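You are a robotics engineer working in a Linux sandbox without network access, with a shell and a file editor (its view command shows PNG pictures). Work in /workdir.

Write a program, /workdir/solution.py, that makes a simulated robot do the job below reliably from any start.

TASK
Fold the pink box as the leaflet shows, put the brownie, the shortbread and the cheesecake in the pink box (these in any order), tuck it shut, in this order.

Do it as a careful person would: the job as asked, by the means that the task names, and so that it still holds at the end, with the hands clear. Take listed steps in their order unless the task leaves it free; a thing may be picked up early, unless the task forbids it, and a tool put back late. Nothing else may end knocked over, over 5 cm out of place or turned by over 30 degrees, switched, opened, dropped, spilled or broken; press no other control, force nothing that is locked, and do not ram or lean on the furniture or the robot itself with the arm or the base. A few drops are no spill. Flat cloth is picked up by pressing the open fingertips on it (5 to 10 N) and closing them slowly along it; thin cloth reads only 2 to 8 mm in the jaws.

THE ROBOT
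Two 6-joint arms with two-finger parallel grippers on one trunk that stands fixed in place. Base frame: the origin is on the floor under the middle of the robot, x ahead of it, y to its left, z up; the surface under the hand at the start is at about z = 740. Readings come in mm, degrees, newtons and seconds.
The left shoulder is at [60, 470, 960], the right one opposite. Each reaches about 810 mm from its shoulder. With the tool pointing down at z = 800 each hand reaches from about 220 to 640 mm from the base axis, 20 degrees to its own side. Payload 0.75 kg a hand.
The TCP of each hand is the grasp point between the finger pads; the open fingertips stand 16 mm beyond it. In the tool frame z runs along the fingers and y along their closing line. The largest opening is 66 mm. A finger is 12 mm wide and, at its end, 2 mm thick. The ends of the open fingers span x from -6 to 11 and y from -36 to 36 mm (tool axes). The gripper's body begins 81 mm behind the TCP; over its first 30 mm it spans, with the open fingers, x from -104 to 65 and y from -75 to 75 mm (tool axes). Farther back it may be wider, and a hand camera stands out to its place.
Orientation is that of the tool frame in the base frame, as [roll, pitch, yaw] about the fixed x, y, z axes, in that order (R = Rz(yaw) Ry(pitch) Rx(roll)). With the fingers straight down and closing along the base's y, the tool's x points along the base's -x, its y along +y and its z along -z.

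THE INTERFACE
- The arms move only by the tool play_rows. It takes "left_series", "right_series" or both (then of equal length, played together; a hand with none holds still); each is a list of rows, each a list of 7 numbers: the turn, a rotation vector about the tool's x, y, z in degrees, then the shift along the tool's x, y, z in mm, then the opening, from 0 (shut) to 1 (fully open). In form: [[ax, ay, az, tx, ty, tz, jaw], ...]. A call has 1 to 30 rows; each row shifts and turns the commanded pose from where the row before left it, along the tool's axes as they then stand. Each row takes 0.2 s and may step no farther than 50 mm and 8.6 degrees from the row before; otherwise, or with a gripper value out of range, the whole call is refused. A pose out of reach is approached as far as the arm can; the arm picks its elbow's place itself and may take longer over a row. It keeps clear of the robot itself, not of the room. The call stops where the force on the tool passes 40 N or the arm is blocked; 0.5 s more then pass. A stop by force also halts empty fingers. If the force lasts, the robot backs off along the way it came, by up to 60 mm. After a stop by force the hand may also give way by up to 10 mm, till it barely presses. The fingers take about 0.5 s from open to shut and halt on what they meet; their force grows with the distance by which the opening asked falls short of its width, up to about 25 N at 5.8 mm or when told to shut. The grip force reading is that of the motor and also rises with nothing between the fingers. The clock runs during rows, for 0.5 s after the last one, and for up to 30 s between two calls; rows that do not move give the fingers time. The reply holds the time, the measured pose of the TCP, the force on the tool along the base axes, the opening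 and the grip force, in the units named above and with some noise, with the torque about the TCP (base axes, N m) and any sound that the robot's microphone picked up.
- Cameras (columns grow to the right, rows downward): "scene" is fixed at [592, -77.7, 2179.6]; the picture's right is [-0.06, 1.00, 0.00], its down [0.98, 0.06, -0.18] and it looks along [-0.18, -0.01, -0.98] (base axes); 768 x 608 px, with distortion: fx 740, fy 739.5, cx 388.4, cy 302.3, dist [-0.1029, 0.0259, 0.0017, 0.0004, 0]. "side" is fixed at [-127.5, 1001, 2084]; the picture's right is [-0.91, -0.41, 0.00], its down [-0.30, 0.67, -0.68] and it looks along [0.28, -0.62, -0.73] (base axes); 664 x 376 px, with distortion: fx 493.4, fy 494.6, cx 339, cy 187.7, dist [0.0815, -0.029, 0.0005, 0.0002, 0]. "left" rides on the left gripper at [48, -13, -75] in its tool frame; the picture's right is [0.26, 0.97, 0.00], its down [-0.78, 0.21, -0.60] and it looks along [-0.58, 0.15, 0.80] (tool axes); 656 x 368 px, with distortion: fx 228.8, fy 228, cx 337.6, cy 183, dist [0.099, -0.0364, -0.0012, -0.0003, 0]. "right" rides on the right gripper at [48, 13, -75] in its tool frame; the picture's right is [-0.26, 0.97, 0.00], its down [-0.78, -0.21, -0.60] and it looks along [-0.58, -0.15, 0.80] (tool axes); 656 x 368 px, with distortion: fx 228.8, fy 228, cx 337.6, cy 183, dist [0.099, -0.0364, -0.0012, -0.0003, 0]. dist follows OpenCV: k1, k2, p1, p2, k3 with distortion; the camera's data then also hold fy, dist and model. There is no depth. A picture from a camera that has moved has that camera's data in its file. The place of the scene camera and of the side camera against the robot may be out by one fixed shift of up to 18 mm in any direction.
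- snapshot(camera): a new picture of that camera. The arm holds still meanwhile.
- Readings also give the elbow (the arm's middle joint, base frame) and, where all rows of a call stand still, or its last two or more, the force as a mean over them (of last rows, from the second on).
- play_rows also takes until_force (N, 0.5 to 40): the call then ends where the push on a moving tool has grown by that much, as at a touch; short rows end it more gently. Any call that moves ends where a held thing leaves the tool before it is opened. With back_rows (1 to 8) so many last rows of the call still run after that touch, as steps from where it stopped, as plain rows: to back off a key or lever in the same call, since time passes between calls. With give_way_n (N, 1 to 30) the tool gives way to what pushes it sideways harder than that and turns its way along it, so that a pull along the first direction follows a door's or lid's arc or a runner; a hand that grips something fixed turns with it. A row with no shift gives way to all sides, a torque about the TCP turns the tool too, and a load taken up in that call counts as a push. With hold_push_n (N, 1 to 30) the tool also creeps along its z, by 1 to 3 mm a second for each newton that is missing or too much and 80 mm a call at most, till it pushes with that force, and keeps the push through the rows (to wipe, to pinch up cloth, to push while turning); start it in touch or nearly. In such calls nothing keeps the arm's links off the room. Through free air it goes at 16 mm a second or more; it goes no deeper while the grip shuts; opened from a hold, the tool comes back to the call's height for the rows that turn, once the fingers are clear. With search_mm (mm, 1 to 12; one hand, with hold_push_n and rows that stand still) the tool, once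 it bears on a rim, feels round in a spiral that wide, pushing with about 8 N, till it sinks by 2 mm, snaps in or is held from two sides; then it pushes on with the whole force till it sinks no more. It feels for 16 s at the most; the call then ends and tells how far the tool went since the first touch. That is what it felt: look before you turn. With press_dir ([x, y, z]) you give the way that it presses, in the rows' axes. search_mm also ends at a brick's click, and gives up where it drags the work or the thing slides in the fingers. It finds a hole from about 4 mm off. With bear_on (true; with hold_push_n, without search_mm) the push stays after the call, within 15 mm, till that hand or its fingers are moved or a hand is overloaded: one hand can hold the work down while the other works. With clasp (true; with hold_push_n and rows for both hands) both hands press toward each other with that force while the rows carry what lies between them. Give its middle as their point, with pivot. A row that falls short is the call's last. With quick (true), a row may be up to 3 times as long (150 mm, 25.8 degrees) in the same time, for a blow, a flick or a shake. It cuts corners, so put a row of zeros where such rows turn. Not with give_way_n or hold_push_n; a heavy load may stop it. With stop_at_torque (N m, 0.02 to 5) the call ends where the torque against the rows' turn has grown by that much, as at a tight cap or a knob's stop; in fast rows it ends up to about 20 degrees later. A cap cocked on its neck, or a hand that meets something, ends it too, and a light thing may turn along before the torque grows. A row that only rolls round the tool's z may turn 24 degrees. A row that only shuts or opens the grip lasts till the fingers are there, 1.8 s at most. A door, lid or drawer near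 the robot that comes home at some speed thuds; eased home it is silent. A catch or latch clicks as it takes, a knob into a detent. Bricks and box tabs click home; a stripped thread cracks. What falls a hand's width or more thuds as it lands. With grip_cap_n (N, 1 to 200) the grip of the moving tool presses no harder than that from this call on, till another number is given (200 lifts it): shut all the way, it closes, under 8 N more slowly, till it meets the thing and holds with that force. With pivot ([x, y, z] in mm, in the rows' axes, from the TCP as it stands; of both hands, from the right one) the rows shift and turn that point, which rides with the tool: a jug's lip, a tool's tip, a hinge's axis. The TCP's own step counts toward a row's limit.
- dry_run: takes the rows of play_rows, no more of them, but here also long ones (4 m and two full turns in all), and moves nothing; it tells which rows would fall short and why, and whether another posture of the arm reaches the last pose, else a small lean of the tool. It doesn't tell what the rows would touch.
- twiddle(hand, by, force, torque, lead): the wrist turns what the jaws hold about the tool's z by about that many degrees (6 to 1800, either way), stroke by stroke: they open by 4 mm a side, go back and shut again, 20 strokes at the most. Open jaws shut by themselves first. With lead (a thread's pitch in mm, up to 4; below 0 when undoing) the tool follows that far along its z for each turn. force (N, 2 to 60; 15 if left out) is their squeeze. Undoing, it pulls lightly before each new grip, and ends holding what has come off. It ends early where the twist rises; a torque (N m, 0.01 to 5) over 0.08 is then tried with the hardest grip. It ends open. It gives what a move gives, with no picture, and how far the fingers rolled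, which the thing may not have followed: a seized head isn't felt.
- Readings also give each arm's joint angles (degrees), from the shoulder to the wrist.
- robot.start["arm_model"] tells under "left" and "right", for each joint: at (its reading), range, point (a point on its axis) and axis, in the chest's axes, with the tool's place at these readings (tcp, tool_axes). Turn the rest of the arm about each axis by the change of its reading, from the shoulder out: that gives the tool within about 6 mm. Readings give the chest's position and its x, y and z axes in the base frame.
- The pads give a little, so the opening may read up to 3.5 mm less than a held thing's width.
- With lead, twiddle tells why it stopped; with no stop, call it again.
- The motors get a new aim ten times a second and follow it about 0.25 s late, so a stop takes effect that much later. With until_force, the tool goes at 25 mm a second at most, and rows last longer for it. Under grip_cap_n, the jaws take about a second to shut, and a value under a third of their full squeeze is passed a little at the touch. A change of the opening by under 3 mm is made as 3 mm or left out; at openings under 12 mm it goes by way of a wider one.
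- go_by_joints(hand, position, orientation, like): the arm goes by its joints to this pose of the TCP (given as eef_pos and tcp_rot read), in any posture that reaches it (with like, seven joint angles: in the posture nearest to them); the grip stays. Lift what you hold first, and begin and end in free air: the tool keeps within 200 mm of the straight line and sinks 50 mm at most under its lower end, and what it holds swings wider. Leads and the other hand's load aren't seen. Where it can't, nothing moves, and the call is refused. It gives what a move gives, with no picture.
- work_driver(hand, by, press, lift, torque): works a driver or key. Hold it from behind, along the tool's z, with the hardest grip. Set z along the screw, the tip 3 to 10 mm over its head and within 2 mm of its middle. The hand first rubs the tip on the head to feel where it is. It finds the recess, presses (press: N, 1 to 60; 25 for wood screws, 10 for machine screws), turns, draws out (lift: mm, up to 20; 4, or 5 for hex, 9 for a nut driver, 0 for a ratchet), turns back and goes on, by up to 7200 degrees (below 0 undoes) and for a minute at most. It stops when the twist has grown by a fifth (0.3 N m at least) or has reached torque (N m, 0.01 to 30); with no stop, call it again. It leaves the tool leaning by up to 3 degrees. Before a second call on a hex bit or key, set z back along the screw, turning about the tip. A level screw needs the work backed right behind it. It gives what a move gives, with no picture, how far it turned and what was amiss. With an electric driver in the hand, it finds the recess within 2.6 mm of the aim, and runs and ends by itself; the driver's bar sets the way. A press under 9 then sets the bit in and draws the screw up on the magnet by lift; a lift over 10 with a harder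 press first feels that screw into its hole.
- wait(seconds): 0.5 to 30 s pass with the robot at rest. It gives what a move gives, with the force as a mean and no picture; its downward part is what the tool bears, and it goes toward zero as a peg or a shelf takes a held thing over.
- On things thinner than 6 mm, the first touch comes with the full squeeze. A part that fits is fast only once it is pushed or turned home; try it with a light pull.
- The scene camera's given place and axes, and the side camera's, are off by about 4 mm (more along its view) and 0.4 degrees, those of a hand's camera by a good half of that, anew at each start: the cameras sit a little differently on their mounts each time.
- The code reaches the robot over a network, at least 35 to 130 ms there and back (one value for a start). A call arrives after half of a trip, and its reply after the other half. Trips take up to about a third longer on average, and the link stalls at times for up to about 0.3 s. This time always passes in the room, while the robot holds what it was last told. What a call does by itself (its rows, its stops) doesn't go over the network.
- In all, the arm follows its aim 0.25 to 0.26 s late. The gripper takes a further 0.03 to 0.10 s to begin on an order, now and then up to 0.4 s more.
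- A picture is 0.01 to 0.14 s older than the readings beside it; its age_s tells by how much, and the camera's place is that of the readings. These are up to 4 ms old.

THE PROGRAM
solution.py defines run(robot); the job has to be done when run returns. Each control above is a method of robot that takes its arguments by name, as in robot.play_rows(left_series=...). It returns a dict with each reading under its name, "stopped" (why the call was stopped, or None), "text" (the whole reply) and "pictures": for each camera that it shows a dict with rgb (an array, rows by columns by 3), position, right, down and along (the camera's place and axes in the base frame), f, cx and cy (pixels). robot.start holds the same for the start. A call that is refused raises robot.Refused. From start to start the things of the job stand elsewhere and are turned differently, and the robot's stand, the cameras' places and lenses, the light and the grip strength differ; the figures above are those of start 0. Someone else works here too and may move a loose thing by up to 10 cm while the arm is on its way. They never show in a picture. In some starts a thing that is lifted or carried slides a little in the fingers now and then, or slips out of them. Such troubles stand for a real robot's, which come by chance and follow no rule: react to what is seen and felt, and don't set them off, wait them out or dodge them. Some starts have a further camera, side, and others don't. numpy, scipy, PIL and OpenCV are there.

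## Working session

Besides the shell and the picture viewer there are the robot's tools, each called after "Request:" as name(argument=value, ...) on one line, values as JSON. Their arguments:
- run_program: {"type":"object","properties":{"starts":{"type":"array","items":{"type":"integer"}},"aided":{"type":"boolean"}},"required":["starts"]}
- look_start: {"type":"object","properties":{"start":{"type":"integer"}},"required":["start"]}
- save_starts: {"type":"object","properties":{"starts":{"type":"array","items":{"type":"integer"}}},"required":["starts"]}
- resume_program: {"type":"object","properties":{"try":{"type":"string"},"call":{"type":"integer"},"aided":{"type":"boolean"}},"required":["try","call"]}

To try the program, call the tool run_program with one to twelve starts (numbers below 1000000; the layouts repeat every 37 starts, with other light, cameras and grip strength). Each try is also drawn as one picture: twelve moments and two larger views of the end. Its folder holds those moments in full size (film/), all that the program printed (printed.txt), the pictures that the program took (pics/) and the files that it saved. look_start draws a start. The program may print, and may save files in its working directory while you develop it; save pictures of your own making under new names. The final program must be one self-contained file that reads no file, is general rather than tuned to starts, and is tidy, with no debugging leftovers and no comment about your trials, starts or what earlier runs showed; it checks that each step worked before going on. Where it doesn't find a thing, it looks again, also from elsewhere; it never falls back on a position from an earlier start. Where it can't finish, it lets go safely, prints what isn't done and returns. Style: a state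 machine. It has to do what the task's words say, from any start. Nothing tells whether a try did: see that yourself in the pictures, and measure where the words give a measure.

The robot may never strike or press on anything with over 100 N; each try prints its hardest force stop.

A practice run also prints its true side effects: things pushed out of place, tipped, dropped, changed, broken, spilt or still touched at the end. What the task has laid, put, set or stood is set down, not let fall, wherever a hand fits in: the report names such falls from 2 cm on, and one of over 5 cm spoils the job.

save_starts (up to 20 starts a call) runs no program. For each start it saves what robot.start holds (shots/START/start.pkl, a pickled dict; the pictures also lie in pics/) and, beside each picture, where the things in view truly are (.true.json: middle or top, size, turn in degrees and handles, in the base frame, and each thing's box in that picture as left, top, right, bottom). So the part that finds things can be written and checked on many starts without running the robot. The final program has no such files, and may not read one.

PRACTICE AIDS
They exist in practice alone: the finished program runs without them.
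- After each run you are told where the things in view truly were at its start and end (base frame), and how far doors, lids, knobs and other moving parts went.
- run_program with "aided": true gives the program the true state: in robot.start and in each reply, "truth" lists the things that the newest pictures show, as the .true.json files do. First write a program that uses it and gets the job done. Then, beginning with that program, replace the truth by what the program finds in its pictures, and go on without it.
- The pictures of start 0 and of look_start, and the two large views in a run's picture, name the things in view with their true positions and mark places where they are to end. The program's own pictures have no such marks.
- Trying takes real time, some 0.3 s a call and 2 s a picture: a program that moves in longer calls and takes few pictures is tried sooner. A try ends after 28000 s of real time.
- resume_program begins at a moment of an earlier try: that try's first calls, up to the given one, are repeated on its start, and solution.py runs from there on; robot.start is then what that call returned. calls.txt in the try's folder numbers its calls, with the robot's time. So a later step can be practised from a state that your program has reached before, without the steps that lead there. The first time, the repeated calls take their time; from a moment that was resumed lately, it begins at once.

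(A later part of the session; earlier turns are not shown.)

```bash
cd /workdir; cat > dev/base.py <<'E'
import numpy as np
import cv2
from scipy.optimize import least_squares
from scipy.spatial.transform import Rotation

# ---------------------------------------------------------------- geometry
inv = np.linalg.inv
norm = np.linalg.norm
HANDS = ('left', 'right')
X, Y, Z = np.eye(3)


def rotm(degrees):
    return Rotation.from_rotvec(np.radians(degrees)).as_matrix()


def rotvec(R):
    return np.degrees(Rotation.from_matrix(R).as_rotvec())


def cos(a):
    return np.cos(np.radians(a))


def sin(a):
    return np.sin(np.radians(a))


def heading(v):
    return np.degrees(np.arctan2(v[1], v[0]))


def wrap(a, period=360.):
    return (a + period / 2) % period - period / 2


def Ry(a):
    c, s = cos(a), sin(a)
    return np.array([[c, 0, s], [0, 1, 0], [-s, 0, c]])


def Rz(a):
    c, s = cos(a), sin(a)
    return np.array([[c, -s, 0], [s, c, 0], [0, 0, 1]])


def frame(p=(0, 0, 0), R=np.eye(3)):
    T = np.eye(4)
    T[:3, :3], T[:3, 3] = R, p
    return T


def apply(T, points):
    return np.asarray(points, float) @ T[:3, :3].T + T[:3, 3]


def twist(x):
    return frame(x[:3], rotm(x[3:]))


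def untwist(T):
    return np.r_[T[:3, 3], rotvec(T[:3, :3])]


def shifted(T, d):
    return frame(d) @ T


def between(A, B, t):
    return frame(A[:3, 3] + t * (B[:3, 3] - A[:3, 3]), A[:3, :3] @ rotm(t * rotvec(A[:3, :3].T @ B[:3, :3])))


def tool(p, jaw_heading, lean_heading=0., lean=0.):
    """Fingertip pose at p. The hand camera looks toward jaw_heading (the jaws close across that),
    and the fingers point `lean` degrees off straight down, toward lean_heading."""
    R = Rz(lean_heading) @ Ry(-lean) @ Rz(jaw_heading - lean_heading) @ np.diag([-1., 1, -1])
    return frame(p, R)


# ---------------------------------------------------------------- arms
TIP = 16.                                   # fingertips beyond the TCP
UPPER, FORE, WRIST = np.array([59.5, 0, 300.]), 300., 199.7 + TIP
Q_MIN = np.array([-175., -104, 2, -175, -105, -175])
Q_MAX = np.array([175., 70, 178, 175, 126, 175])
FRICTION = np.array([.22, .6, .48, .2, .2, .2])      # dead band of each joint, degrees
MAX_JAW = 66.


class Arm:
    """Kinematics of one arm, with the offsets between its motors' readings and its true joints."""

    def __init__(self, name):
        self.name = name
        self.side = 1. if name == 'right' else -1.
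        self.shoulder = np.array([60., -470 * self.side, 960.])
        self.offset = np.zeros(6)
        self.mount = None                   # camera in the fingertip frame
        self.given_mount = None
        self.aim = None                     # pose last commanded, in the motors' terms
        self.goal = None                    # true pose last wanted
        self.lead = np.zeros(6)             # how far the aim runs ahead, against friction
        self.bias = np.zeros(6)
        self.jaw = 1.
        self.q = None

    def fk(self, q):
        turn = Rz(self.side * q[0])
        fore = turn @ Ry(q[1] + q[2])
        R = fore @ Rz(self.side * q[3]) @ Ry(q[4]) @ Rz(self.side * q[5])
        return frame(self.shoulder + turn @ Ry(q[1]) @ UPPER + FORE * fore[:, 2] + WRIST * R[:, 2], R)

    def ik(self, T):
        w = T[:3, 3] - WRIST * T[:3, 2] - self.shoulder
        r, upper = np.hypot(w[0], w[1]), norm(UPPER)
        c = (w @ w - upper ** 2 - FORE ** 2) / (2 * upper * FORE)
        if abs(c) > 1:
            return None
        bend, crank = np.arccos(c), np.arctan2(UPPER[0], UPPER[2])
        lift = np.arctan2(r, w[2]) - np.arctan2(FORE * np.sin(bend), upper + FORE * np.cos(bend))
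        q1, q2, q3 = heading(w), np.degrees(lift - crank), np.degrees(bend + crank)
        W = (Rz(q1) @ Ry(q2 + q3)).T @ T[:3, :3]
        q5 = np.degrees(np.arccos(np.clip(W[2, 2], -1, 1)))
        return np.array([self.side * q1, q2, q3, self.side * heading(W[:2, 2]), q5,
                         self.side * heading([-W[2, 0], W[2, 1]])])

    def room(self, T):
        """Degrees to the nearest joint limit or singular posture; negative where T is out of reach."""
        q = self.ik(T)
        if q is None:
            return -99.
        q = q - self.offset
        return min((q - Q_MIN).min(), (Q_MAX - q).min(), (q[2] - 20) / 2, (q[4] - 8) / 2, 130 - abs(q[3]))

    def read(self, reply):
        R = Rotation.from_euler('xyz', reply[self.name + '_tcp_rot'], degrees=True).as_matrix()
        self.reading = frame(reply[self.name + '_eef_pos'], R) @ frame((0, 0, TIP))
        q = self.ik(self.reading)
        self.q = np.delete(np.array(reply[self.name + '_joint angles'], float), 2) if q is None else q
        self.width = reply[self.name + '_grip_width']
        self.force = np.array(reply[self.name + '_force'], float)

    @property
    def pose(self):
        return self.fk(self.q + self.offset)
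E
cat > dev/rig.py <<'E'


class Trouble(Exception):
    """A step could not be done."""


class Rig:
    """Moves both arms through true fingertip poses, and takes pictures."""

    def __init__(self, robot):
        self.robot = robot
        self.arms = {name: Arm(name) for name in HANDS}
        self.left, self.right = self.arms['left'], self.arms['right']
        self.take(robot.start)
        for arm in self.arms.values():
            arm.aim, arm.goal, arm.jaw = arm.reading, arm.pose, min(1., arm.width / MAX_JAW)
            if arm.name in robot.start.get('pictures', {}):
                arm.mount = arm.given_mount = inv(arm.reading) @ camera_pose(robot.start['pictures'][arm.name])

    def take(self, reply):
        self.reply = reply
        for arm in self.arms.values():
            arm.read(reply)

    def picture(self, camera):
        return self.robot.snapshot(camera=camera)['pictures'][camera]

    @staticmethod
    def sampled(arm, way, step, turn):
        """The way (poses, or pairs of pose and opening) cut into short steps."""
        A, jaw_a, out = arm.goal, arm.jaw, []
        for point in way:
            B, jaw_b = point if isinstance(point, tuple) else (point, jaw_a)
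            tcp = frame((0, 0, -TIP))
            far = max(norm((B - A)[:3, 3]), norm(((B - A) @ tcp)[:3, 3]))
            n = int(max(1, np.ceil(far / step - 1e-6), np.ceil(norm(rotvec(A[:3, :3].T @ B[:3, :3])) / turn - 1e-6)))
            out += [(between(A, B, k / n), jaw_a + (jaw_b - jaw_a) * k / n) for k in range(1, n + 1)]
            A, jaw_a = B, jaw_b
        return out

    @staticmethod
    def aims(arm, path):
        """Motor aims for the path: each joint's aim leads by its dead band in the way it moves."""
        q_was, lead, out = arm.ik(arm.goal), arm.lead, []
        for T, jaw in path:
            q = arm.ik(T)
            if q is None or (q - arm.offset > Q_MAX - 1).any() or (q - arm.offset < Q_MIN + 1).any():
                raise Trouble('the %s arm cannot reach %s' % (arm.name, np.round(T[:3, 3])))
            lead = np.clip(lead + 4 * (q - q_was), -FRICTION, FRICTION)
            out.append((arm.fk(q - arm.offset + arm.bias + lead), jaw, T, lead))
            q_was = q
        return out

    def play(self, plans, **options):
        """Sends the aims as rows. False if a call was stopped."""
        count = max(len(plan) for plan in plans.values())
        steps = {arm: [] for arm in plans}
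        was = {arm: arm.aim for arm in plans}
        for i in range(count):
            now = {arm: plan[min(i, len(plan) - 1)] for arm, plan in plans.items()}
            size = max(np.max(norm(self.row(was[arm], now[arm][0], 0)[:6].reshape(2, 3), axis=1) / (8.4, 48))
                       for arm in plans)
            n = max(1, int(np.ceil(size)))
            for arm in plans:
                steps[arm] += [(between(was[arm], now[arm][0], k / n),) + now[arm][1:] for k in range(1, n + 1)]
                was[arm] = now[arm][0]
        total = len(next(iter(steps.values())))
        for i in range(0, total, 30):
            series = {}
            for arm, plan in steps.items():
                rows = series[arm.name + '_series'] = []
                for aim, arm.jaw, arm.goal, arm.lead in plan[i:i + 30]:
                    rows.append(self.row(arm.aim, aim, arm.jaw).tolist())
                    arm.aim = aim
            self.take(self.robot.play_rows(**series, **options))
            if self.reply['stopped'] or 'out of reach' in self.reply['text']:
                self.lost(plans)
                return False
        return True

    def lost(self, arms):
        print('   STOP', self.reply['stopped'], [l for l in self.reply['text'].split('\n') if 'reach' in l])
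        for arm in arms:
            arm.aim, arm.goal, arm.lead = arm.reading, arm.pose, np.zeros(6)

    @staticmethod
    def row(A, B, jaw):
        tcp = frame((0, 0, -TIP))
        D = inv(A @ tcp) @ B @ tcp
        return np.r_[rotvec(D[:3, :3]), D[:3, 3], np.clip(jaw, 0, 1)]

    def move(self, ways, step=32., turn=7., rest=0, **options):
        """Each arm follows its way; `step` and `turn` are the most per row."""
        plans = {}
        for arm, way in ways.items():
            path = self.sampled(arm, way, step, turn)
            plans[arm] = self.aims(arm, path + path[-1:] * rest)
        return self.play(plans, **options)

    def settle(self, *arms, within=1., tries=3):
        """Takes up what is left between goal and true pose, in free air."""
        for _ in range(tries):
            plans = {}
            for arm in arms:
                if norm((arm.goal - arm.pose)[:3, 3]) > within:
                    miss = arm.ik(arm.goal) - arm.offset - arm.q
                    held = arm.ik(arm.aim) - arm.q - arm.bias
                    push = np.sign(miss) * np.maximum(FRICTION, held * np.sign(miss))
                    lead = np.where(abs(miss) > .07, push, np.clip(held, -FRICTION, FRICTION) * .7 - miss)
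                    aim = arm.fk(arm.q + miss + arm.bias + lead)
                    plans[arm] = [(aim, arm.jaw, arm.goal, np.clip(lead, -FRICTION, FRICTION))] * 2
            if not plans:
                return
            self.play(plans)
E
cat > dev/cam.py <<'E'


# ---------------------------------------------------------------- cameras
def camera_pose(pic):
    axes = np.stack([pic['right'], pic['down'], pic['along']], 1)
    return frame(pic['position'], Rotation.from_matrix(axes).as_matrix())


def project(pic, points):
    """Pixels of points given in the camera's frame."""
    depth = np.maximum(points[..., 2], 1e-3)
    x, y = np.clip(points[..., 0] / depth, -1.9, 1.9), np.clip(points[..., 1] / depth, -1.9, 1.9)
    k1, k2, p1, p2, k3 = pic.get('dist', np.zeros(5))
    r2 = np.minimum(x * x + y * y, 3.2)
    g = 1 + r2 * (k1 + r2 * (k2 + r2 * k3))
    return np.stack([pic['f'] * (x * g + 2 * p1 * x * y + p2 * (r2 + 2 * x * x)) + pic['cx'],
                     pic.get('fy', pic['f']) * (y * g + p1 * (r2 + 2 * y * y) + 2 * p2 * x * y) + pic['cy']], -1)


def rays(pic, pixels):
    K = np.array([[pic['f'], 0, pic['cx']], [0, pic.get('fy', pic['f']), pic['cy']], [0, 0, 1.]])
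    xy = cv2.undistortPointsIter(np.asarray(pixels, float).reshape(-1, 1, 2), K,
                                 np.array(pic.get('dist', np.zeros(5)), float), None, None, (3, 30, 1e-9))
    return np.c_[xy.reshape(-1, 2), np.ones(len(xy))]
E
cat > dev/devtools.py <<'E'


import pickle, os, time, sys
np.set_printoptions(precision=1, suppress=True, linewidth=220)
SHORT = {'back wall': 'BW', 'front wall': 'FW', 'wall top': 'WT', 'inner wall': 'IW', 'left side': 'LS', 'right side': 'RS', 'left back ear': 'lb', 'left front ear': 'lf', 'right back ear': 'rb', 'right front ear': 'rf', 'lid': 'LID', 'lid flap': 'FL', 'left lid wing': 'LW', 'right lid wing': 'RW'}
class Spy:
    """Counts calls, keeps the newest truth, logs pictures."""
    def __init__(s, robot):
        s._r = robot; s.start = robot.start; s.Refused = robot.Refused; s.n = 0; s.truth = robot.start.get('truth'); s.log = []; s.rig = None
    def __getattr__(s, name):
        f = getattr(s._r, name)
        def call(**kw):
            r = f(**kw); s.n += 1
            if r.get('truth'): s.truth = r['truth']
            extra = [l for l in r['text'].split('\n') if l and not l.startswith(('time_s', 'left_', 'right_', 'chest', 'left joints allow', 'right joints allow', 'taken'))]
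            if extra: print('   !!', s.n, [e[:200] for e in extra])
            if name == 'snapshot' and s.rig is not None:
                s.log.append(dict(n=s.n, cam=kw['camera'], pic=r['pictures'][kw['camera']], truth=s.truth, arms={h: dict(q=a.q.copy(), pose=a.pose, mount=a.mount, offset=a.offset.copy(), width=a.width) for h, a in s.rig.arms.items()}))
            return r
        return call
    def dump(s): pickle.dump(s.log, open('log.pkl', 'wb'))
def true_box(truth):
    T = {t['name']: t for t in truth}
    P = np.array([T[n][k] for n in ('pink box back wall', 'pink box front wall') for k in ('pivot',) if n in T] + [T['pink box']['centre']])[:, :2]
    a = T['pink box']['yaw']-90
    if len(P) == 3: a = (a + a + wrap(heading(P[1]-P[0])-a))/2
    return frame([*T['pink box']['centre'][:2], 740], Rz(a))
def angles(truth):
    if not truth: return ''
    A = {SHORT[t['name'][9:]]: t['now'] for t in truth if 'now' in t}
    return ' '.join('%s=%.0f' % (k, A[k]) for k in SHORT.values() if k in A and abs(A[k]) > .5) + ' | ' + ' '.join('%s y%d t%s' % ([int(v) for v in t['centre']], t['yaw'], t['tilt']) for t in truth if t['name'] == 'pink box')
def checkpoint(name, spy, rig, extra=None):
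    pickle.dump(dict(n=spy.n, arms={h: dict(a.__dict__) for h, a in rig.arms.items()}, extra=extra), open(f'ck_{name}.pkl', 'wb'))
    print('CHECKPOINT', name, 'call', spy.n)
def restore(path, spy, rig):
    d = pickle.load(open(path, 'rb')); spy.n = d['n']
    for h, a in rig.arms.items(): a.__dict__.update(d['arms'][h])
    return d['extra']
E
cat > dev/flat.py <<'E'


TABLE = 740.
HALF = [(203.3, 0), (203.3, 32.5), (206.3, 34.5), (206.3, 66), (203.3, 68), (203.3, 86), (154.4, 88.5), (147.7, 88.5), (147.7, 92), (96.6, 92), (96.6, 94.5), (152.5, 94.5), (152.5, 131), (133, 141), (93.2, 141), (93.2, 142.7), (-93.2, 142.7), (-93.2, 141), (-132, 141), (-152, 131), (-152, 94.5), (-96.6, 94.5), (-96.6, 92), (-147.7, 92), (-147.7, 87.2), (-155, 87.2), (-156, 95), (-162, 105), (-178, 118), (-202, 130.5), (-308, 130.5), (-325, 87.2), (-331, 87.2), (-331, 83), (-374.5, 70.5)]
OUT = np.array(HALF + [(u, -v) for u, v in HALF[:0:-1]])
SLOTS = [np.array([(88, s*33), (91.8, s*33), (91.8, s*68), (88, s*68)])[::-s] for s in (1, -1)]
def samples(polys, ds=3):
    P = []; N = []
    for poly in polys:
        for a, b in zip(poly, np.roll(poly, -1, 0)):
            L = np.linalg.norm(b-a)
            if L < 6: continue
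            t = (b-a)/L
            for s in np.linspace(2, L-2, max(2, int(L/ds))): P.append(a+t*s); N.append([t[1], -t[0]])
    return np.array(P), np.array(N)
def flat_fit(cam, T, radii=(30, 20, 12, 6, 4, 3, 3), dbg=None):
    f = cv2.GaussianBlur(cam['rgb'].astype(np.float32), (0, 0), 0.7)+2; bg = f[..., 2]/f[..., 1]; rg = f[..., 0]/f[..., 1]
    blue = f[..., 2]; H, W = blue.shape
    pink = ((bg > 0.85) & (rg > 1.13) & (blue > 50)).astype(np.float32)
    wood = ((bg < 0.72) & (rg > 1.2) & (f[..., 0] > 45)).astype(np.float32)
    P2, N2 = samples([OUT]+SLOTS); app = apply
    for rad in radii:
        c = inv(T)[:3, 3]
        z = np.where(((c[:2]-P2)*N2).sum(1) > 0, 0.3, 2.9)
        P = np.c_[P2, z]; N = np.c_[N2, 0*z]; Tn = np.c_[-N2[:, 1], N2[:, 0], 0*z]
        Pc = app(T, P); uv = project(cam, Pc)
        t = project(cam, app(T, P+Tn*.5))-uv; n = np.c_[t[:, 1], -t[:, 0]]; n /= np.linalg.norm(n, axis=1)[:, None]+1e-9
        n *= np.sign(((project(cam, app(T, P+N*.5))-uv)*n).sum(1))[:, None]
        ok = (Pc[:, 2] > 20) & (np.hypot(Pc[:, 0], Pc[:, 1]) < 1.6*Pc[:, 2]) & (uv[:, 0] > 4) & (uv[:, 0] < W-5) & (uv[:, 1] > 4) & (uv[:, 1] < H-5)
        P, uv, n = P[ok], uv[ok], n[ok]
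        if len(P) < 20: return T, 0, 9, None
        s = np.arange(-rad-3, rad+3.1, .5)
        G = (uv[:, None]+s[None, :, None]*n[:, None]).astype(np.float32)
        smp = lambda im: cv2.remap(im, G[..., 0], G[..., 1], cv2.INTER_LINEAR, borderMode=cv2.BORDER_CONSTANT)
        pk, wd, bl = smp(pink), smp(wood), smp(blue)
        sc = (bl[:, 5:-7]-bl[:, 7:-5])*(pk[:, :-12] > .5)*((wd[:, 12:] > .5) | (wd[:, 9:-3] > .5))
        sc = sc*(1-0.3*np.abs(s[6:-6])/rad)
        k = sc.argmax(1); i = np.arange(len(k)); good = (sc[i, k] > 8) & (k > 0) & (k < sc.shape[1]-1)
        gr = bl[:, 5:-7]-bl[:, 7:-5]; kk = np.clip(k, 1, sc.shape[1]-2)
        a, b, c = gr[i, kk-1], gr[i, kk], gr[i, kk+1]
        off = s[6:-6][k]+.5*np.clip(.5*(a-c)/np.minimum(a-2*b+c, -1e-3), -1, 1)
        P, n, tgt = P[good], n[good], (uv+off[:, None]*n)[good]
        if len(P) < 20: return T, 0, 9, None
        for it in range(4):
            res = lambda T: ((project(cam, app(T, P))-tgt)*n).sum(1)
            r0 = res(T)
            J = np.stack([(res(twist(e*.01)@T)-r0)/.01 for e in np.eye(6)], 1)
            w = 1/(1+(r0/max(.6, rad/4))**2)
            Hs = J.T@(J*w[:, None])
            T = twist(np.linalg.solve(Hs+np.diag([.02]*3+[.05]*3)*(rad*rad/4), -J.T@(w*r0)))@T
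    r0 = res(T)
    return T, int((abs(r0) < 1).sum()), float(np.median(abs(r0))), Hs
def calibrate(rig, views, B0):
    """views: (arm, q, box->camera, information)"""
    arms = list(rig.arms.values())
    prior = np.r_[np.tile(np.r_[1, .6, .6, 2, 2, 2.5, 2, 2, 2, .3, .3, .3], 2), 30, 30, 1., 5]
    W = [np.linalg.cholesky(inv(inv(H+1e-6*np.eye(6))*.7**2+np.diag([.4]*3+[.08]*3)**2)).T for _, _, _, H in views]
    def box(x): return frame(B0[:3, 3]+x[24:27], Rz(x[27])@B0[:3, :3])
    def errs(x):
        out = []
        for arm, q, T, _ in views:
            y = x[12*arms.index(arm):][:12]
            out.append(untwist(inv(arm.fk(q+y[:6])@arm.given_mount@twist(y[6:]))@box(x)@inv(T)))
        return out
    x = least_squares(lambda x: np.r_[np.concatenate([w@e for w, e in zip(W, errs(x*prior))]), x], np.zeros(28), loss='soft_l1', f_scale=2).x*prior
    for i, arm in enumerate(arms):
        q = arm.ik(arm.goal)-arm.offset
        arm.offset = x[12*i:12*i+6]; arm.mount = arm.given_mount@twist(x[12*i+6:12*i+12]); arm.goal = arm.fk(q+arm.offset)
        print(arm.name, 'offset', arm.offset.round(2).tolist(), 'mount', x[12*i+6:12*i+12].round(2).tolist())
    for v, e in zip(views, errs(x)): print('  ', v[0].name, v[1], e.round(2).tolist())
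    return box(x)
E
cat > dev/e3.py <<'E'
def run(robot):
    robot = Spy(robot); g = Rig(robot); robot.rig = g; L, R = g.left, g.right
    B = true_box(robot.truth); c = B[:3, 3]
    views = []
    for arm, other in ((R, L), (L, R)):
        g.move({other: [(tool([330, 330*-other.side, 960], 0), 1.)]})
        out = heading(c-arm.shoulder)
        for yaw, lh, lean, r, z in ((-70, 180, 10, 0, 130), (0, 180, 30, 0, 150), (70, 180, 10, 0, 130), (70, 0, 25, 40, 60), (0, 0, 25, 20, 70), (-70, 0, 25, 40, 60), (-20, 90, 25, -30, 70), (20, -90, 25, -30, 70)):
            T = tool(c+Rz(out)@[r-30, 0, z], out+yaw, out+lh, lean)
            while arm.room(T) < 4: T = shifted(T, Rz(out)@[-10, 0, 0])
            g.move({arm: [T]}, rest=1)
            e0 = (arm.goal-arm.pose)[:3, 3]; eq = arm.ik(arm.goal)-arm.q
            g.settle(arm)
            pic = g.picture(arm.name)
            Tc, n, m, H = flat_fit(pic, inv(arm.pose@arm.mount)@B)
            print(arm.name, e0, eq.round(2).tolist(), (arm.goal-arm.pose)[:3, 3], n, round(m, 2))
            if n > 100: views.append((arm, arm.q, Tc, H))
        g.move({arm: [shifted(arm.goal, [0, 0, 80])]})
    B = calibrate(g, views, B); print(B[:3, 3], heading(B[:, 0]))
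    g.move({L: [(tool([330, 250, 900], 0), 0.)], R: [(tool([330, -250, 900], 0), 0.)]})
    checkpoint('cal', robot, g, B)
    robot.dump()
E
cat > dev/mk.sh <<'E'
#!/bin/bash
cd /workdir/dev; cat base.py cam.py rig.py flat.py devtools.py "$@" > ../solution.py; python3 -m py_compile ../solution.py
E
chmod +x dev/mk.sh; dev/mk.sh e3.py
```

```text
(no output)
```

Request:
run_program(starts=[18], aided=true)

```text
start 18: the program ran to its end; ended at 97 s after 78 calls; force stops 0; side effects: none; picture: runs/006_start18/film.png
truly, at the start (base frame, mm): pink box middle [335.0, -12.0, 741.0], turned -178.0 degrees; brownie middle [355.0, 224.0, 751.0], turned -164.0 degrees; pink box inside top [335.0, -14.0, 743.0], turned -178.0 degrees; shortbread middle [318.0, 339.0, 749.0], turned 163.0 degrees; cheesecake middle [488.0, 273.0, 751.0], turned -134.0 degrees; pink box right side middle [218.0, -16.0, 741.0], turned to 0.0 degrees (shut 90.0, open 0.0); pink box back wall middle [339.0, -135.0, 741.0], turned to -0.0 degrees (shut 90.0, open 0.0); pink box right back ear middle [222.0, -138.0, 741.0], turned to 0.0 degrees (shut 90.0, open 0.0); pink box front wall middle [331.0, 110.0, 741.0], turned to -0.0 degrees (shut 90.0, open 0.0); pink box right front ear middle [214.0, 106.0, 741.0], turned to -0.0 degrees (shut 90.0, open 0.0); pink box left side middle [452.0, -8.0, 741.0], turned to 0.0 degrees (shut 90.0, open 0.0); pink box wall top middle [330.0, 139.0, 741.0], turned to -0.0 degrees (shut 90.0, open 0.0); pink box left back ear middle [456.0, -130.0, 741.0], turned to 0.0 degrees (shut 90.0, open 0.0); pink box inner wall middle [329.0, 167.0, 741.0], turned to 0.0 degrees (shut 90.0, open 0.0); pink box left front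 ear middle [447.0, 114.0, 741.0], turned to -0.0 degrees (shut 90.0, open 0.0); pink box lid middle [343.0, -251.0, 741.0], turned to 0.0 degrees (shut 90.0, open 0.0)
truly, at the end (base frame, mm): pink box middle [335.0, -12.0, 741.0], turned -178.0 degrees; brownie middle [355.0, 224.0, 751.0], turned -164.0 degrees; pink box inside top [335.0, -14.0, 743.0], turned -178.0 degrees; shortbread middle [318.0, 339.0, 749.0], turned 163.0 degrees; cheesecake middle [488.0, 273.0, 751.0], turned -134.0 degrees; pink box lid middle [343.0, -251.0, 741.0], turned to 0.0 degrees (shut 90.0, open 0.0); pink box inner wall middle [329.0, 167.0, 741.0], turned to 0.0 degrees (shut 90.0, open 0.0); pink box right lid wing middle [236.0, -259.0, 741.0], turned to 0.0 degrees (shut 90.0, open 0.0); pink box wall top middle [330.0, 139.0, 741.0], turned to -0.0 degrees (shut 90.0, open 0.0); pink box lid flap middle [346.0, -364.0, 741.0], turned to 0.0 degrees (shut 90.0, open 0.0); pink box back wall middle [339.0, -135.0, 741.0], turned to -0.0 degrees (shut 90.0, open 0.0); pink box left lid wing middle [450.0, -251.0, 741.0], turned to 0.0 degrees (shut 90.0, open 0.0); pink box front wall middle [331.0, 110.0, 741.0], turned to -0.0 degrees (shut 90.0, open 0.0); pink box right back ear middle [222.0, -138.0, 741.0], turned to 0.0 degrees (shut 90.0, open 0.0); pink box left front ear middle [447.0, 114.0, 741.0], turned to -0.0 degrees (shut 90.0, open 0.0); pink box left back ear middle [456.0, -130.0, 741.0], turned to 0.0 degrees (shut 90.0, open 0.0)
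truly, parts that move: pink box right side turns from 90 (shut) to 0 (open) degrees: 0 at the start, 0 to 0 on the way, 0 at the end; pink box back wall turns from 90 (shut) to 0 (open) degrees: -0 at the start, -0 to -0 on the way, -0 at the end; pink box right back ear turns from 90 (shut) to 0 (open) degrees: 0 at the start, 0 to 0 on the way, 0 at the end; pink box front wall turns from 90 (shut) to 0 (open) degrees: -0 at the start, -0 to -0 on the way, -0 at the end; pink box right front ear turns from 90 (shut) to 0 (open) degrees: -0 at the start, -0 to -0 on the way, -0 at the end; pink box left side turns from 90 (shut) to 0 (open) degrees: 0 at the start, 0 to 0 on the way, 0 at the end; pink box wall top turns from 90 (shut) to 0 (open) degrees: -0 at the start, -0 to -0 on the way, -0 at the end; pink box left back ear turns from 90 (shut) to 0 (open) degrees: 0 at the start, 0 to 0 on the way, 0 at the end
 -0.12, 0.12, -0.16, 0.01] [ 0.  -0.8 -0.1] 127 0.11
right [ 1.3 -0.5  0.1] [-0.02, -0.05, -0.04, -0.34, -0.11, 0.34] [-0.3 -0.1 -0.1] 173 0.13
right [-1.8 -0.4  0.4] [0.14, -0.06, -0.01, 0.23, 0.34, 0.04] [ 0.  -0.1  0.4] 186 0.12
left [-1.8 -1.6  4.8] [-0.06, -0.74, 0.39, 0.76, -0.26, -0.44] [-0.  -0.1  0.9] 320 0.12
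left [-1.1  0.4  4.5] [-0.17, -1.44, 1.74, 0.66, -0.89, 0.28] [-1.8  1.4 -2.5] 218 0.1
left [-2.9 -1.7  9.4] [0.07, -1.55, 0.98, 0.72, -0.45, 0.15] [0.9 1.  4.6] 176 0.14
left [ 0.9 -2.4  8.8] [-0.1, -1.0, 0.29, 0.71, -0.45, -0.26] [ 0.4  0.4 -0.5] 158 0.08
left [-0.6 -2.2  7.9] [0.04, -0.95, 0.25, 0.66, -0.2, -0.62] [ 0.  -0.3 -0.4] 225 0.11
left [-1.  -2.9  5.8] [0.11, -0.65, 0.21, 0.61, -0.45, -0.63] [-0.9  0.2 -1.5] 236 0.12
left [-3.8 -3.   5.3] [0.3, -0.85, 0.23, 0.6, -0.17, 0.11] [-0.9 -1.5  0.6] 189 0.19
left [-2.6 -0.3  3.2] [-0.0, -0.55, 0.57, 0.68, 0.02, -0.51] [-2.4  0.9 -1.8] 230 0.13
left offset [-0.3, -0.02, 0.29, -0.32, 1.29, -0.3] mount [0.56, 0.41, 2.49, -0.1, 0.0, -0.01]
right offset [0.9, -0.01, -0.05, -1.1, -0.7, 2.53] mount [-0.13, 0.05, -1.66, 0.12, -0.2, -0.1]
   right [59.  42.7 58.4  0.  88.7 70.2] [0.99, -0.17, 0.26, 0.01, -0.16, -0.03]
   right [ 59.   56.3  34.9   0.3 119.1   0.2] [0.68, -0.57, -0.12, -0.05, -0.04, 0.07]
   right [ 59.1  42.9  58.1   0.1  88.9 -70.1] [0.21, -1.11, -0.85, -0.29, -0.12, -0.01]
   right [ 58.9  33.3  94.    0.3  27.6 -70.7] [-0.54, -0.99, -0.23, -0.2, 0.08, 0.04]
   right [58.9 29.3 99.2 -0.  26.5 -0.4] [-1.6, 0.39, 0.2, 0.06, 0.25, 0.01]
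   right [59.  33.5 93.8  0.5 27.8 69.8] [-1.2, 2.96, 0.19, 0.6, 0.19, -0.17]
   right [48.2 37.  84.7 27.  65.8 -4. ] [-1.3, 0.21, 0.36, 0.18, 0.29, -0.11]
   right [ 69.9  37.   84.9 -27.   65.7   3.8] [-0.68, 0.61, 0.34, 0.07, 0.15, 0.05]
   left [ 60.3  48.4  47.9  -0.1  93.6 -70. ] [-0.56, 0.57, 0.51, 0.14, 0.07, -0.02]
   left [ 60.2  56.   33.5  -0.1 119.6  -0. ] [0.49, 0.41, -0.23, 0.14, -0.12, -0.04]
   left [60.3 49.3 47.   0.4 94.1 70. ] [-1.88, 0.51, 0.16, 0.1, 0.37, 0.06]
   left [60.4 36.5 88.1 -0.5 30.2 70.4] [1.55, 0.17, 0.81, -0.07, -0.27, 0.02]
   left [60.2 32.3 93.6  0.3 29.1 -0.8] [-0.91, -0.23, -0.36, -0.05, 0.14, 0.04]
   left [ 60.2  36.5  87.9   0.1  30.5 -70.1] [0.39, -0.32, -0.15, -0.1, -0.01, -0.01]
   left [ 70.7  40.7  78.2 -26.9  68.7   1.8] [1.43, 0.28, 0.25, 0.03, -0.22, -0.06]
   left [49.8 40.5 77.7 26.2 68.5 -1.6] [0.26, -0.09, -0.22, -0.06, -0.03, 0.03]
[332.9 -10.1 740.2] 92.231514805476
CHECKPOINT cal call 78
```

```bash
cd /workdir; head -20 $(ls -d runs/* | tail -1)/printed.txt
```

```text
right [0.5 1.  0.2] [-0.0, 0.07, -0.2, 0.02, -0.08, 0.27] [-0.5 -0.5  0.3] 296 0.23
right [-0.7 -0.1  0.8] [0.04, -0.06, -0.0, 0.07, 0.16, -0.21] [ 0.9 -0.3  5.2] 270 0.12
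right [ 1.5 -0.6  4.5] [-0.05, -0.65, 0.25, -0.31, -0.12, -0.02] [-0.  -1.2  0.3] 205 0.09
right [-0.2  1.9  2.7] [0.07, -0.22, -0.11, 0.3, -0.05, 0.18] [-0.1  0.1 -0.3] 133 0.1
right [-0.   0.6  2.4] [0.01, -0.28, -0.01, 0.14, 0.08, -0.04] [-0.9  0.   0. ] 164 0.13
right [0.5 1.5 1.5] [0.01, -0.06, -0.12, 0.12, -0.16, 0.01] [ 0.  -0.8 -0.1] 127 0.11
right [ 1.3 -0.5  0.1] [-0.02, -0.05, -0.04, -0.34, -0.11, 0.34] [-0.3 -0.1 -0.1] 173 0.13
right [-1.8 -0.4  0.4] [0.14, -0.06, -0.01, 0.23, 0.34, 0.04] [ 0.  -0.1  0.4] 186 0.12
left [-1.8 -1.6  4.8] [-0.06, -0.74, 0.39, 0.76, -0.26, -0.44] [-0.  -0.1  0.9] 320 0.12
left [-1.1  0.4  4.5] [-0.17, -1.44, 1.74, 0.66, -0.89, 0.28] [-1.8  1.4 -2.5] 218 0.1
left [-2.9 -1.7  9.4] [0.07, -1.55, 0.98, 0.72, -0.45, 0.15] [0.9 1.  4.6] 176 0.14
left [ 0.9 -2.4  8.8] [-0.1, -1.0, 0.29, 0.71, -0.45, -0.26] [ 0.4  0.4 -0.5] 158 0.08
left [-0.6 -2.2  7.9] [0.04, -0.95, 0.25, 0.66, -0.2, -0.62] [ 0.  -0.3 -0.4] 225 0.11
left [-1.  -2.9  5.8] [0.11, -0.65, 0.21, 0.61, -0.45, -0.63] [-0.9  0.2 -1.5] 236 0.12
left [-3.8 -3.   5.3] [0.3, -0.85, 0.23, 0.6, -0.17, 0.11] [-0.9 -1.5  0.6] 189 0.19
left [-2.6 -0.3  3.2] [-0.0, -0.55, 0.57, 0.68, 0.02, -0.51] [-2.4  0.9 -1.8] 230 0.13
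left offset [-0.3, -0.02, 0.29, -0.32, 1.29, -0.3] mount [0.56, 0.41, 2.49, -0.1, 0.0, -0.01]
right offset [0.9, -0.01, -0.05, -1.1, -0.7, 2.53] mount [-0.13, 0.05, -1.66, 0.12, -0.2, -0.1]
   right [59.  42.7 58.4  0.  88.7 70.2] [0.99, -0.17, 0.26, 0.01, -0.16, -0.03]
   right [ 59.   56.3  34.9   0.3 119.1   0.2] [0.68, -0.57, -0.12, -0.05, -0.04, 0.07]
```

```bash
cd /workdir; cat > dev/e4.py <<'E'
def jac(arm, q):
    tcp = frame((0, 0, -TIP)); T = arm.fk(q)@tcp; J = []
    for e in np.eye(6):
        T2 = arm.fk(q+e*.01)@tcp
        J.append(np.r_[(T2-T)[:3, 3]/1000, np.radians(rotvec(T2[:3, :3]@T[:3, :3].T))]/np.radians(.01))
    return np.array(J).T
def run(robot):
    np.set_printoptions(precision=2)
    robot = Spy(robot); g = Rig(robot); robot.rig = g; L, R = g.left, g.right
    D = []
    def rep(tag, arms=None):
        for a in arms or (L,):
            tau = jac(a, a.q).T@np.r_[a.force, g.reply[a.name+'_ft_torque']]
            e = a.ik(a.aim)-a.q
            D.append((tag, a.name, a.q, e, tau))
            print(tag, a.name[0], 'e', e, 'tau', tau, 'p', a.reading[:3, 3])
    rep('start')
    for z in (900, 950, 850):
        g.move({L: [tool([380, 250, z], 0)]}); rep('moved')
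        g.move({L: [L.goal]}, rest=2); rep('rest')
        g.move({R: [tool([380, -250, z], 0)]}); rep('idle')
        g.move({R: [tool([360, -250, z], 0)]}); rep('idle')
        g.move({L: [L.goal]}, rest=2); rep('rest')
    T = tool([420, 200, 900], 30)@frame((0, 0, -TIP))
    g.take(robot.go_by_joints(hand='left', position=T[:3, 3].tolist(), orientation=Rotation.from_matrix(T[:3, :3]).as_euler('xyz', degrees=True).tolist()))
    L.aim = L.goal = tool([420, 200, 900], 30); L.lead *= 0; rep('joints')
    rng = np.random.default_rng(0)
    for i in range(30):
        g.move({a: [tool([rng.uniform(330, 480), -a.side*rng.uniform(150, 330), rng.uniform(800, 900)], rng.uniform(-40, 40), rng.uniform(0, 360), rng.uniform(0, 20))] for a in (L, R)})
        g.move({L: [L.goal], R: [R.goal]}, rest=3); rep('r', (L, R))
    pickle.dump(D, open('D.pkl', 'wb'))
E
dev/mk.sh e4.py
```

```text
(no output)
```

Request:
run_program(starts=[18])

```text
start 18: the program ran to its end; ended at 127 s after 76 calls; force stops 0; side effects: none; picture: runs/007_start18/film.png
truly, at the start (base frame, mm): pink box middle [335.0, -12.0, 741.0], turned -178.0 degrees; brownie middle [355.0, 224.0, 751.0], turned -164.0 degrees; pink box inside top [335.0, -14.0, 743.0], turned -178.0 degrees; shortbread middle [318.0, 339.0, 749.0], turned 163.0 degrees; cheesecake middle [488.0, 273.0, 751.0], turned -134.0 degrees; pink box right side middle [218.0, -16.0, 741.0], turned to 0.0 degrees (shut 90.0, open 0.0); pink box back wall middle [339.0, -135.0, 741.0], turned to -0.0 degrees (shut 90.0, open 0.0); pink box right back ear middle [222.0, -138.0, 741.0], turned to 0.0 degrees (shut 90.0, open 0.0); pink box front wall middle [331.0, 110.0, 741.0], turned to -0.0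 degrees (shut 90.0, open 0.0); pink box right front ear middle [214.0, 106.0, 741.0], turned to -0.0 degrees (shut 90.0, open 0.0); pink box left side middle [452.0, -8.0, 741.0], turned to 0.0 degrees (shut 90.0, open 0.0); pink box wall top middle [330.0, 139.0, 741.0], turned to -0.0 degrees (shut 90.0, open 0.0); pink box left back ear middle [456.0, -130.0, 741.0], turned to 0.0 degrees (shut 90.0, open 0.0); pink box inner wall middle [329.0, 167.0, 741.0], turned to 0.0 degrees (shut 90.0, open 0.0); pink box left front ear middle [447.0, 114.0, 741.0], turned to -0.0 degrees (shut 90.0, open 0.0); pink box lid middle [343.0, -251.0, 741.0], turned to 0.0 degrees (shut 90.0, open 0.0)
truly, at the end (base frame, mm): pink box middle [335.0, -12.0, 741.0], turned -178.0 degrees; brownie middle [355.0, 224.0, 751.0], turned -164.0 degrees; pink box inside top [335.0, -14.0, 743.0], turned -178.0 degrees; shortbread middle [318.0, 339.0, 749.0], turned 163.0 degrees; cheesecake middle [488.0, 273.0, 751.0], turned -134.0 degrees; pink box lid middle [343.0, -251.0, 741.0], turned to 0.0 degrees (shut 90.0, open 0.0); pink box back wall middle [339.0, -135.0, 741.0], turned to -0.0 degrees (shut 90.0, open 0.0); pink box left lid wing middle [450.0, -251.0, 741.0], turned to 0.0 degrees (shut 90.0, open 0.0); pink box right lid wing middle [236.0, -259.0, 741.0], turned to 0.0 degrees (shut 90.0, open 0.0); pink box left back ear middle [456.0, -130.0, 741.0], turned to 0.0 degrees (shut 90.0, open 0.0); pink box right back ear middle [222.0, -138.0, 741.0], turned to 0.0 degrees (shut 90.0, open 0.0); pink box lid flap middle [346.0, -364.0, 741.0], turned to 0.0 degrees (shut 90.0, open 0.0); pink box inner wall middle [329.0, 167.0, 741.0], turned to 0.0 degrees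 (shut 90.0, open 0.0); pink box wall top middle [330.0, 139.0, 741.0], turned to -0.0 degrees (shut 90.0, open 0.0); pink box left side middle [452.0, -8.0, 741.0], turned to 0.0 degrees (shut 90.0, open 0.0); pink box right side middle [218.0, -16.0, 741.0], turned to 0.0 degrees (shut 90.0, open 0.0)
truly, parts that move: pink box right side turns from 90 (shut) to 0 (open) degrees: 0 at the start, 0 to 0 on the way, 0 at the end; pink box back wall turns from 90 (shut) to 0 (open) degrees: -0 at the start, -0 to -0 on the way, -0 at the end; pink box right back ear turns from 90 (shut) to 0 (open) degrees: 0 at the start, 0 to 0 on the way, 0 at the end; pink box front wall turns from 90 (shut) to 0 (open) degrees: -0 at the start, -0 to -0 on the way, -0 at the end; pink box right front ear turns from 90 (shut) to 0 (open) degrees: -0 at the start, -0 to -0 on the way, -0 at the end; pink box left side turns from 90 (shut) to 0 (open) degrees: 0 at the start, 0 to 0 on the way, 0 at the end; pink box wall top turns from 90 (shut) to 0 (open) degrees: -0 at the start, -0 to -0 on the way, -0 at the end; pink box left back ear turns from 90 (shut) to 0 (open) degrees: 0 at the start, 0 to 0 on the way, 0 at the end
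p [ 340.19 -163.01  885.63]
r l e [ 0.28 -0.42 -0.96  0.07 -0.03 -0.32] tau [ 0.27  0.6   2.31 -0.06  1.48  0.09] p [426.74 209.8  861.43]
r r e [-0.37  0.36  0.37 -0.7   0.21  0.15] tau [ 0.02 -0.97 -0.59  0.07  0.06 -0.01] p [ 341.03 -251.27  818.41]
r l e [-0.55 -1.17  0.07  0.58 -0.39 -0.96] tau [ 0.13  0.07 -1.72  0.24 -1.    0.04] p [352.8 324.1 874.6]
r r e [-0.29  0.28  0.32 -1.29 -0.25  0.25] tau [-0.03 -0.5  -0.48  0.14 -0.09  0.08] p [ 425.6  -311.37  805.13]
r l e [ 0.21 -0.44 -1.03  0.16  0.16  0.03] tau [-0.05  0.37  2.08 -0.09  1.26 -0.09] p [474.26 293.82 837.8 ]
r r e [ 0.5  -0.73 -0.78 -0.92  0.04  1.05] tau [ 0.01  1.16  0.7   0.06 -0.07 -0.03] p [ 433.62 -292.92  877.44]
r l e [-0.02 -1.48 -0.09  0.09 -0.08 -0.78] tau [-0.19  0.   -1.92  0.04 -1.18  0.12] p [379.95 227.58 845.4 ]
r r e [ 0.35  0.41  0.48 -0.98  0.2   0.33] tau [ 0.01 -0.96 -1.13 -0.13 -0.29  0.04] p [ 440.92 -301.89  811.56]
r l e [-0.28 -0.64 -0.7   0.24 -0.19  0.54] tau [ 0.22  0.57  2.09 -0.07  1.43 -0.09] p [452.91 227.95 887.37]
r r e [-0.15  0.23 -0.71 -0.69 -0.12  0.22] tau [ 0.6   0.39  1.69 -0.03  1.03  0.05] p [ 463.76 -234.4   883.13]
r l e [ 0.44 -1.63  0.01 -0.21 -0.18 -0.11] tau [-0.52 -0.29 -1.91 -0.05 -1.32  0.09] p [412.13 171.87 825.56]
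r r e [ 0.2   0.53  0.28 -0.53  0.34  0.65] tau [ 0.01 -0.79 -0.56 -0.09 -0.03 -0.08] p [ 391.89 -255.11  810.86]
r l e [-0.13 -0.49 -0.08  0.09 -0.08  0.22] tau [ 0.16 -0.74 -0.75  0.13 -0.19 -0.07] p [459.09 257.61 793.25]
r r e [-0.09 -0.8   0.24 -0.95  0.06  1.12] tau [ 0.07 -0.11 -1.74  0.02 -1.02 -0.07] p [ 408.3  -294.16  897.57]
r l e [ 0.12 -1.9   0.36  0.08 -0.67 -0.6 ] tau [-0.15  0.16 -1.56  0.15 -1.16  0.1 ] p [438.64 231.57 847.96]
r r e [ 0.29 -0.25  0.15 -1.07  0.24  0.62] tau [-0.22  0.   -1.18 -0.06 -0.75  0.05] p [ 357.03 -303.69  855.5 ]
r l e [ 0.2  -0.55 -0.71  0.1  -0.04  0.26] tau [-0.34  0.19  1.87 -0.15  1.26 -0.05] p [430.69 212.82 807.66]
r r e [ 0.41  0.41 -0.69 -0.8  -0.21  0.67] tau [-0.14  0.37  2.24 -0.25  1.31 -0.06] p [ 469.95 -185.73  848.86]
r l e [-0.32 -1.58 -0.14  0.07 -0.1  -0.41] tau [ 0.36 -0.01 -1.8   0.03 -1.04  0.04] p [443.12 253.55 811.93]
r r e [-0.06 -0.75  0.01 -1.16  0.17  0.64] tau [-0.11  0.44 -1.37  0.18 -1.13  0.09] p [ 434.16 -265.88  858.35]
r l e [-0.32 -1.22 -0.9   0.31  0.19 -0.64] tau [ 0.27  0.94  0.43  0.08 -0.28  0.06] p [385.78 329.35 886.81]
r r e [ 0.25 -0.49  0.09 -0.63  0.08  0.14] tau [-0.19  0.4  -0.73  0.05 -0.68  0.09] p [ 347.62 -207.07  870.66]
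```

```bash
cd /workdir; R=$(ls -d runs/* | tail -1); head -24 $R/printed.txt; python3 -c "
import pickle,numpy as np
np.set_printoptions(precision=2,suppress=True)
D=pickle.load(open('$R/D.pkl','rb'))
for h in('left','right'):
    E=np.array([d[3] for d in D if d[0]=='r' and d[1]==h]);T=np.array([d[4] for d in D if d[0]=='r' and d[1]==h])
    for j in range(6):
        a=np.polyfit(E[:,j],T[:,j],1);print(h,j,a,'res',np.std(T[:,j]-np.polyval(a,E[:,j])).round(2),'e mean/std',E[:,j].mean().round(2),E[:,j].std().round(2),'tau mean',T[:,j].mean().round(2))
"
```

```text
start l e [0. 0. 0. 0. 0. 0.] tau [-0.29 -0.05 -0.04 -0.18  0.02  0.  ] p [345.12 323.54 980.7 ]
moved l e [ 0.37  0.38 -0.4  -0.11 -0.5   0.18] tau [-0.13  0.55  1.87 -0.08  1.08 -0.06] p [379.69 251.16 898.9 ]
rest l e [ 0.41  0.2  -0.21 -0.11 -0.52  0.22] tau [-0.09  0.51  2.06 -0.06  1.23 -0.05] p [380.59 250.86 898.6 ]
idle l e [ 0.4   0.23 -0.18 -0.14 -0.43  0.32] tau [-0.08  0.14  1.49 -0.11  0.98 -0.09] p [380.92 250.43 898.9 ]
idle l e [ 0.39  0.21 -0.15 -0.14 -0.44  0.31] tau [-0.37  0.17  1.59 -0.17  1.04 -0.02] p [381.02 250.33 898.9 ]
rest l e [ 0.36  0.19 -0.1  -0.14 -0.47  0.28] tau [-0.13  0.33  1.68 -0.08  1.04 -0.05] p [381.02 250.03 899.  ]
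moved l e [ 0.22 -0.67 -0.86  0.16  0.4   0.04] tau [-0.21  1.05  0.86 -0.1  -0.   -0.07] p [379.37 251.28 947.6 ]
rest l e [ 0.21 -0.66 -0.78  0.16  0.31  0.03] tau [-0.35  1.37  1.21 -0.16  0.08 -0.07] p [379.37 251.18 948.1 ]
idle l e [ 0.21 -0.72 -0.64  0.16  0.22  0.04] tau [-0.08  0.95  0.82 -0.07  0.   -0.07] p [379.77 250.98 948.4 ]
idle l e [ 0.21 -0.71 -0.6   0.16  0.17  0.04] tau [-0.33  1.12  0.78 -0.12 -0.1  -0.03] p [379.77 250.98 948.7 ]
rest l e [ 0.17 -0.68 -0.59  0.22  0.22 -0.02] tau [-0.17  0.9   0.52 -0.07 -0.13 -0.05] p [379.9  250.78 948.9 ]
moved l e [ 0.14  0.33  0.77  0.02 -0.49 -0.01] tau [-0.03 -1.11 -1.03 -0.07 -0.17 -0.03] p [380.04 249.56 849.4 ]
rest l e [ 0.13  0.29  0.71  0.02 -0.4  -0.02] tau [-0.08 -1.07 -1.01 -0.06 -0.14  0.  ] p [379.94 249.56 848.9 ]
idle l e [ 0.13  0.32  0.61  0.02 -0.33 -0.02] tau [ 0.22 -0.56 -0.18  0.    0.16 -0.03] p [379.64 249.76 848.7 ]
idle l e [ 0.14  0.33  0.57  0.02 -0.3  -0.02] tau [ 0.27 -0.56 -0.51  0.05 -0.07 -0.04] p [379.54 249.86 848.6 ]
rest l e [ 0.17  0.29  0.59 -0.05 -0.37  0.05] tau [ 0.21 -0.84 -0.36  0.04  0.15 -0.02] p [379.42 249.96 848.4 ]
joints l e [ 0.29 -0.32 -1.13  0.12  0.19  0.55] tau [-0.08  0.96  2.48 -0.14  1.35 -0.09] p [416.84 205.74 892.  ]
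r l e [-0.26 -0.49 -0.07  0.28  0.11 -0.34] tau [ 0.08 -0.9  -0.81  0.12 -0.16  0.04] p [420.55 201.8  793.11]
r r e [-0.15  0.29 -0.38 -1.09 -0.19  0.4 ] tau [-0.07  0.59  2.06  0.09  1.09  0.11] p [ 418.44 -279.47  852.6 ]
r l e [ 0.07 -0.66 -0.75  0.25 -0.01 -0.03] tau [-0.09  0.17  1.34 -0.12  0.92 -0.04] p [455.14 158.79 860.2 ]
r r e [ 0.37  0.49 -0.49 -0.49  0.27  0.58] tau [-0.13  0.45  1.86 -0.07  1.04 -0.08] p [ 373.85 -225.22  801.8 ]
r l e [-0.3  -1.77  0.09  0.26 -0.21  0.12] tau [ 0.11  0.05 -1.72  0.1  -1.2  -0.13] p [417.5  221.05 888.91]
r r e [-0.24  0.38 -0.42 -0.75  0.09  0.2 ] tau [ 0.09  0.11  1.65 -0.03  1.1   0.03] p [ 431.   -217.41  812.21]
r l e [-0.29 -1.26 -0.41 -0.01  0.23 -0.24] tau [-0.15 -0.15 -1.68  0.08 -0.99  0.09] p [398.61 312.09 885.02]
left 0 [-0.42  0.  ] res 0.2 e mean/std -0.03 0.28 tau mean 0.01
left 1 [0.16 0.24] res 0.45 e mean/std -0.91 0.53 tau mean 0.1
left 2 [-3.36 -1.54] res 0.65 e mean/std -0.46 0.45 tau mean 0.01
left 3 [0.14 0.01] res 0.11 e mean/std 0.12 0.17 tau mean 0.03
left 4 [1.82 0.1 ] res 0.96 e mean/std -0.05 0.2 tau mean 0.02
left 5 [-0.14 -0.02] res 0.04 e mean/std -0.15 0.41 tau mean 0.0
right 0 [-0.43  0.07] res 0.22 e mean/std 0.07 0.28 tau mean 0.04
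right 1 [-0.22  0.2 ] res 0.56 e mean/std -0.15 0.58 tau mean 0.24
right 2 [-2.76 -0.05] res 0.87 e mean/std -0.1 0.48 tau mean 0.21
right 3 [-0.01  0.  ] res 0.1 e mean/std -0.86 0.34 tau mean 0.01
right 4 [0.5  0.08] res 0.97 e mean/std 0.03 0.24 tau mean 0.1
right 5 [-0.09  0.05] res 0.05 e mean/std 0.53 0.47 tau mean 0.01
```

```bash
cd /workdir; cat > dev/e5.py <<'E'
def run(robot):
    np.set_printoptions(precision=2)
    robot = Spy(robot); g = Rig(robot); robot.rig = g; L, R = g.left, g.right
    rng = np.random.default_rng(0)
    def home(tag):
        g.move({a: [tool([400, -a.side*250, 890], 5, 20, 5), tool([380, -a.side*230, 860], 0)] for a in (L, R)}, rest=2)
        print(tag, *[(a.ik(a.goal)-a.q, a.force) for a in (L, R)])
    for i in range(5): home('plain')
    for i in range(10):
        g.move({a: [tool([rng.uniform(330, 480), -a.side*rng.uniform(150, 330), rng.uniform(800, 900)], rng.uniform(-40, 40), rng.uniform(0, 360), rng.uniform(0, 20))] for a in (L, R)})
        home('rand')
    for i in range(4):
        for k in range(5):
            g.move({a: [shifted(a.goal, rng.normal(size=3)*3)] for a in (L, R)})
        home('small')
    # slow straight moves, stopping on the way
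    for d in ([0, 0, -4], [4, 0, 0], [0, 4, 0], [0, 0, 4], [-4, 0, 0]):
        for k in range(4):
            g.move({a: [shifted(a.goal, d)] for a in (L, R)}, step=2)
            print(d, *[(a.goal-a.pose)[:3, 3] for a in (L, R)], R.ik(R.goal)-R.q)
E
dev/mk.sh e5.py
```

```text
(no output)
```

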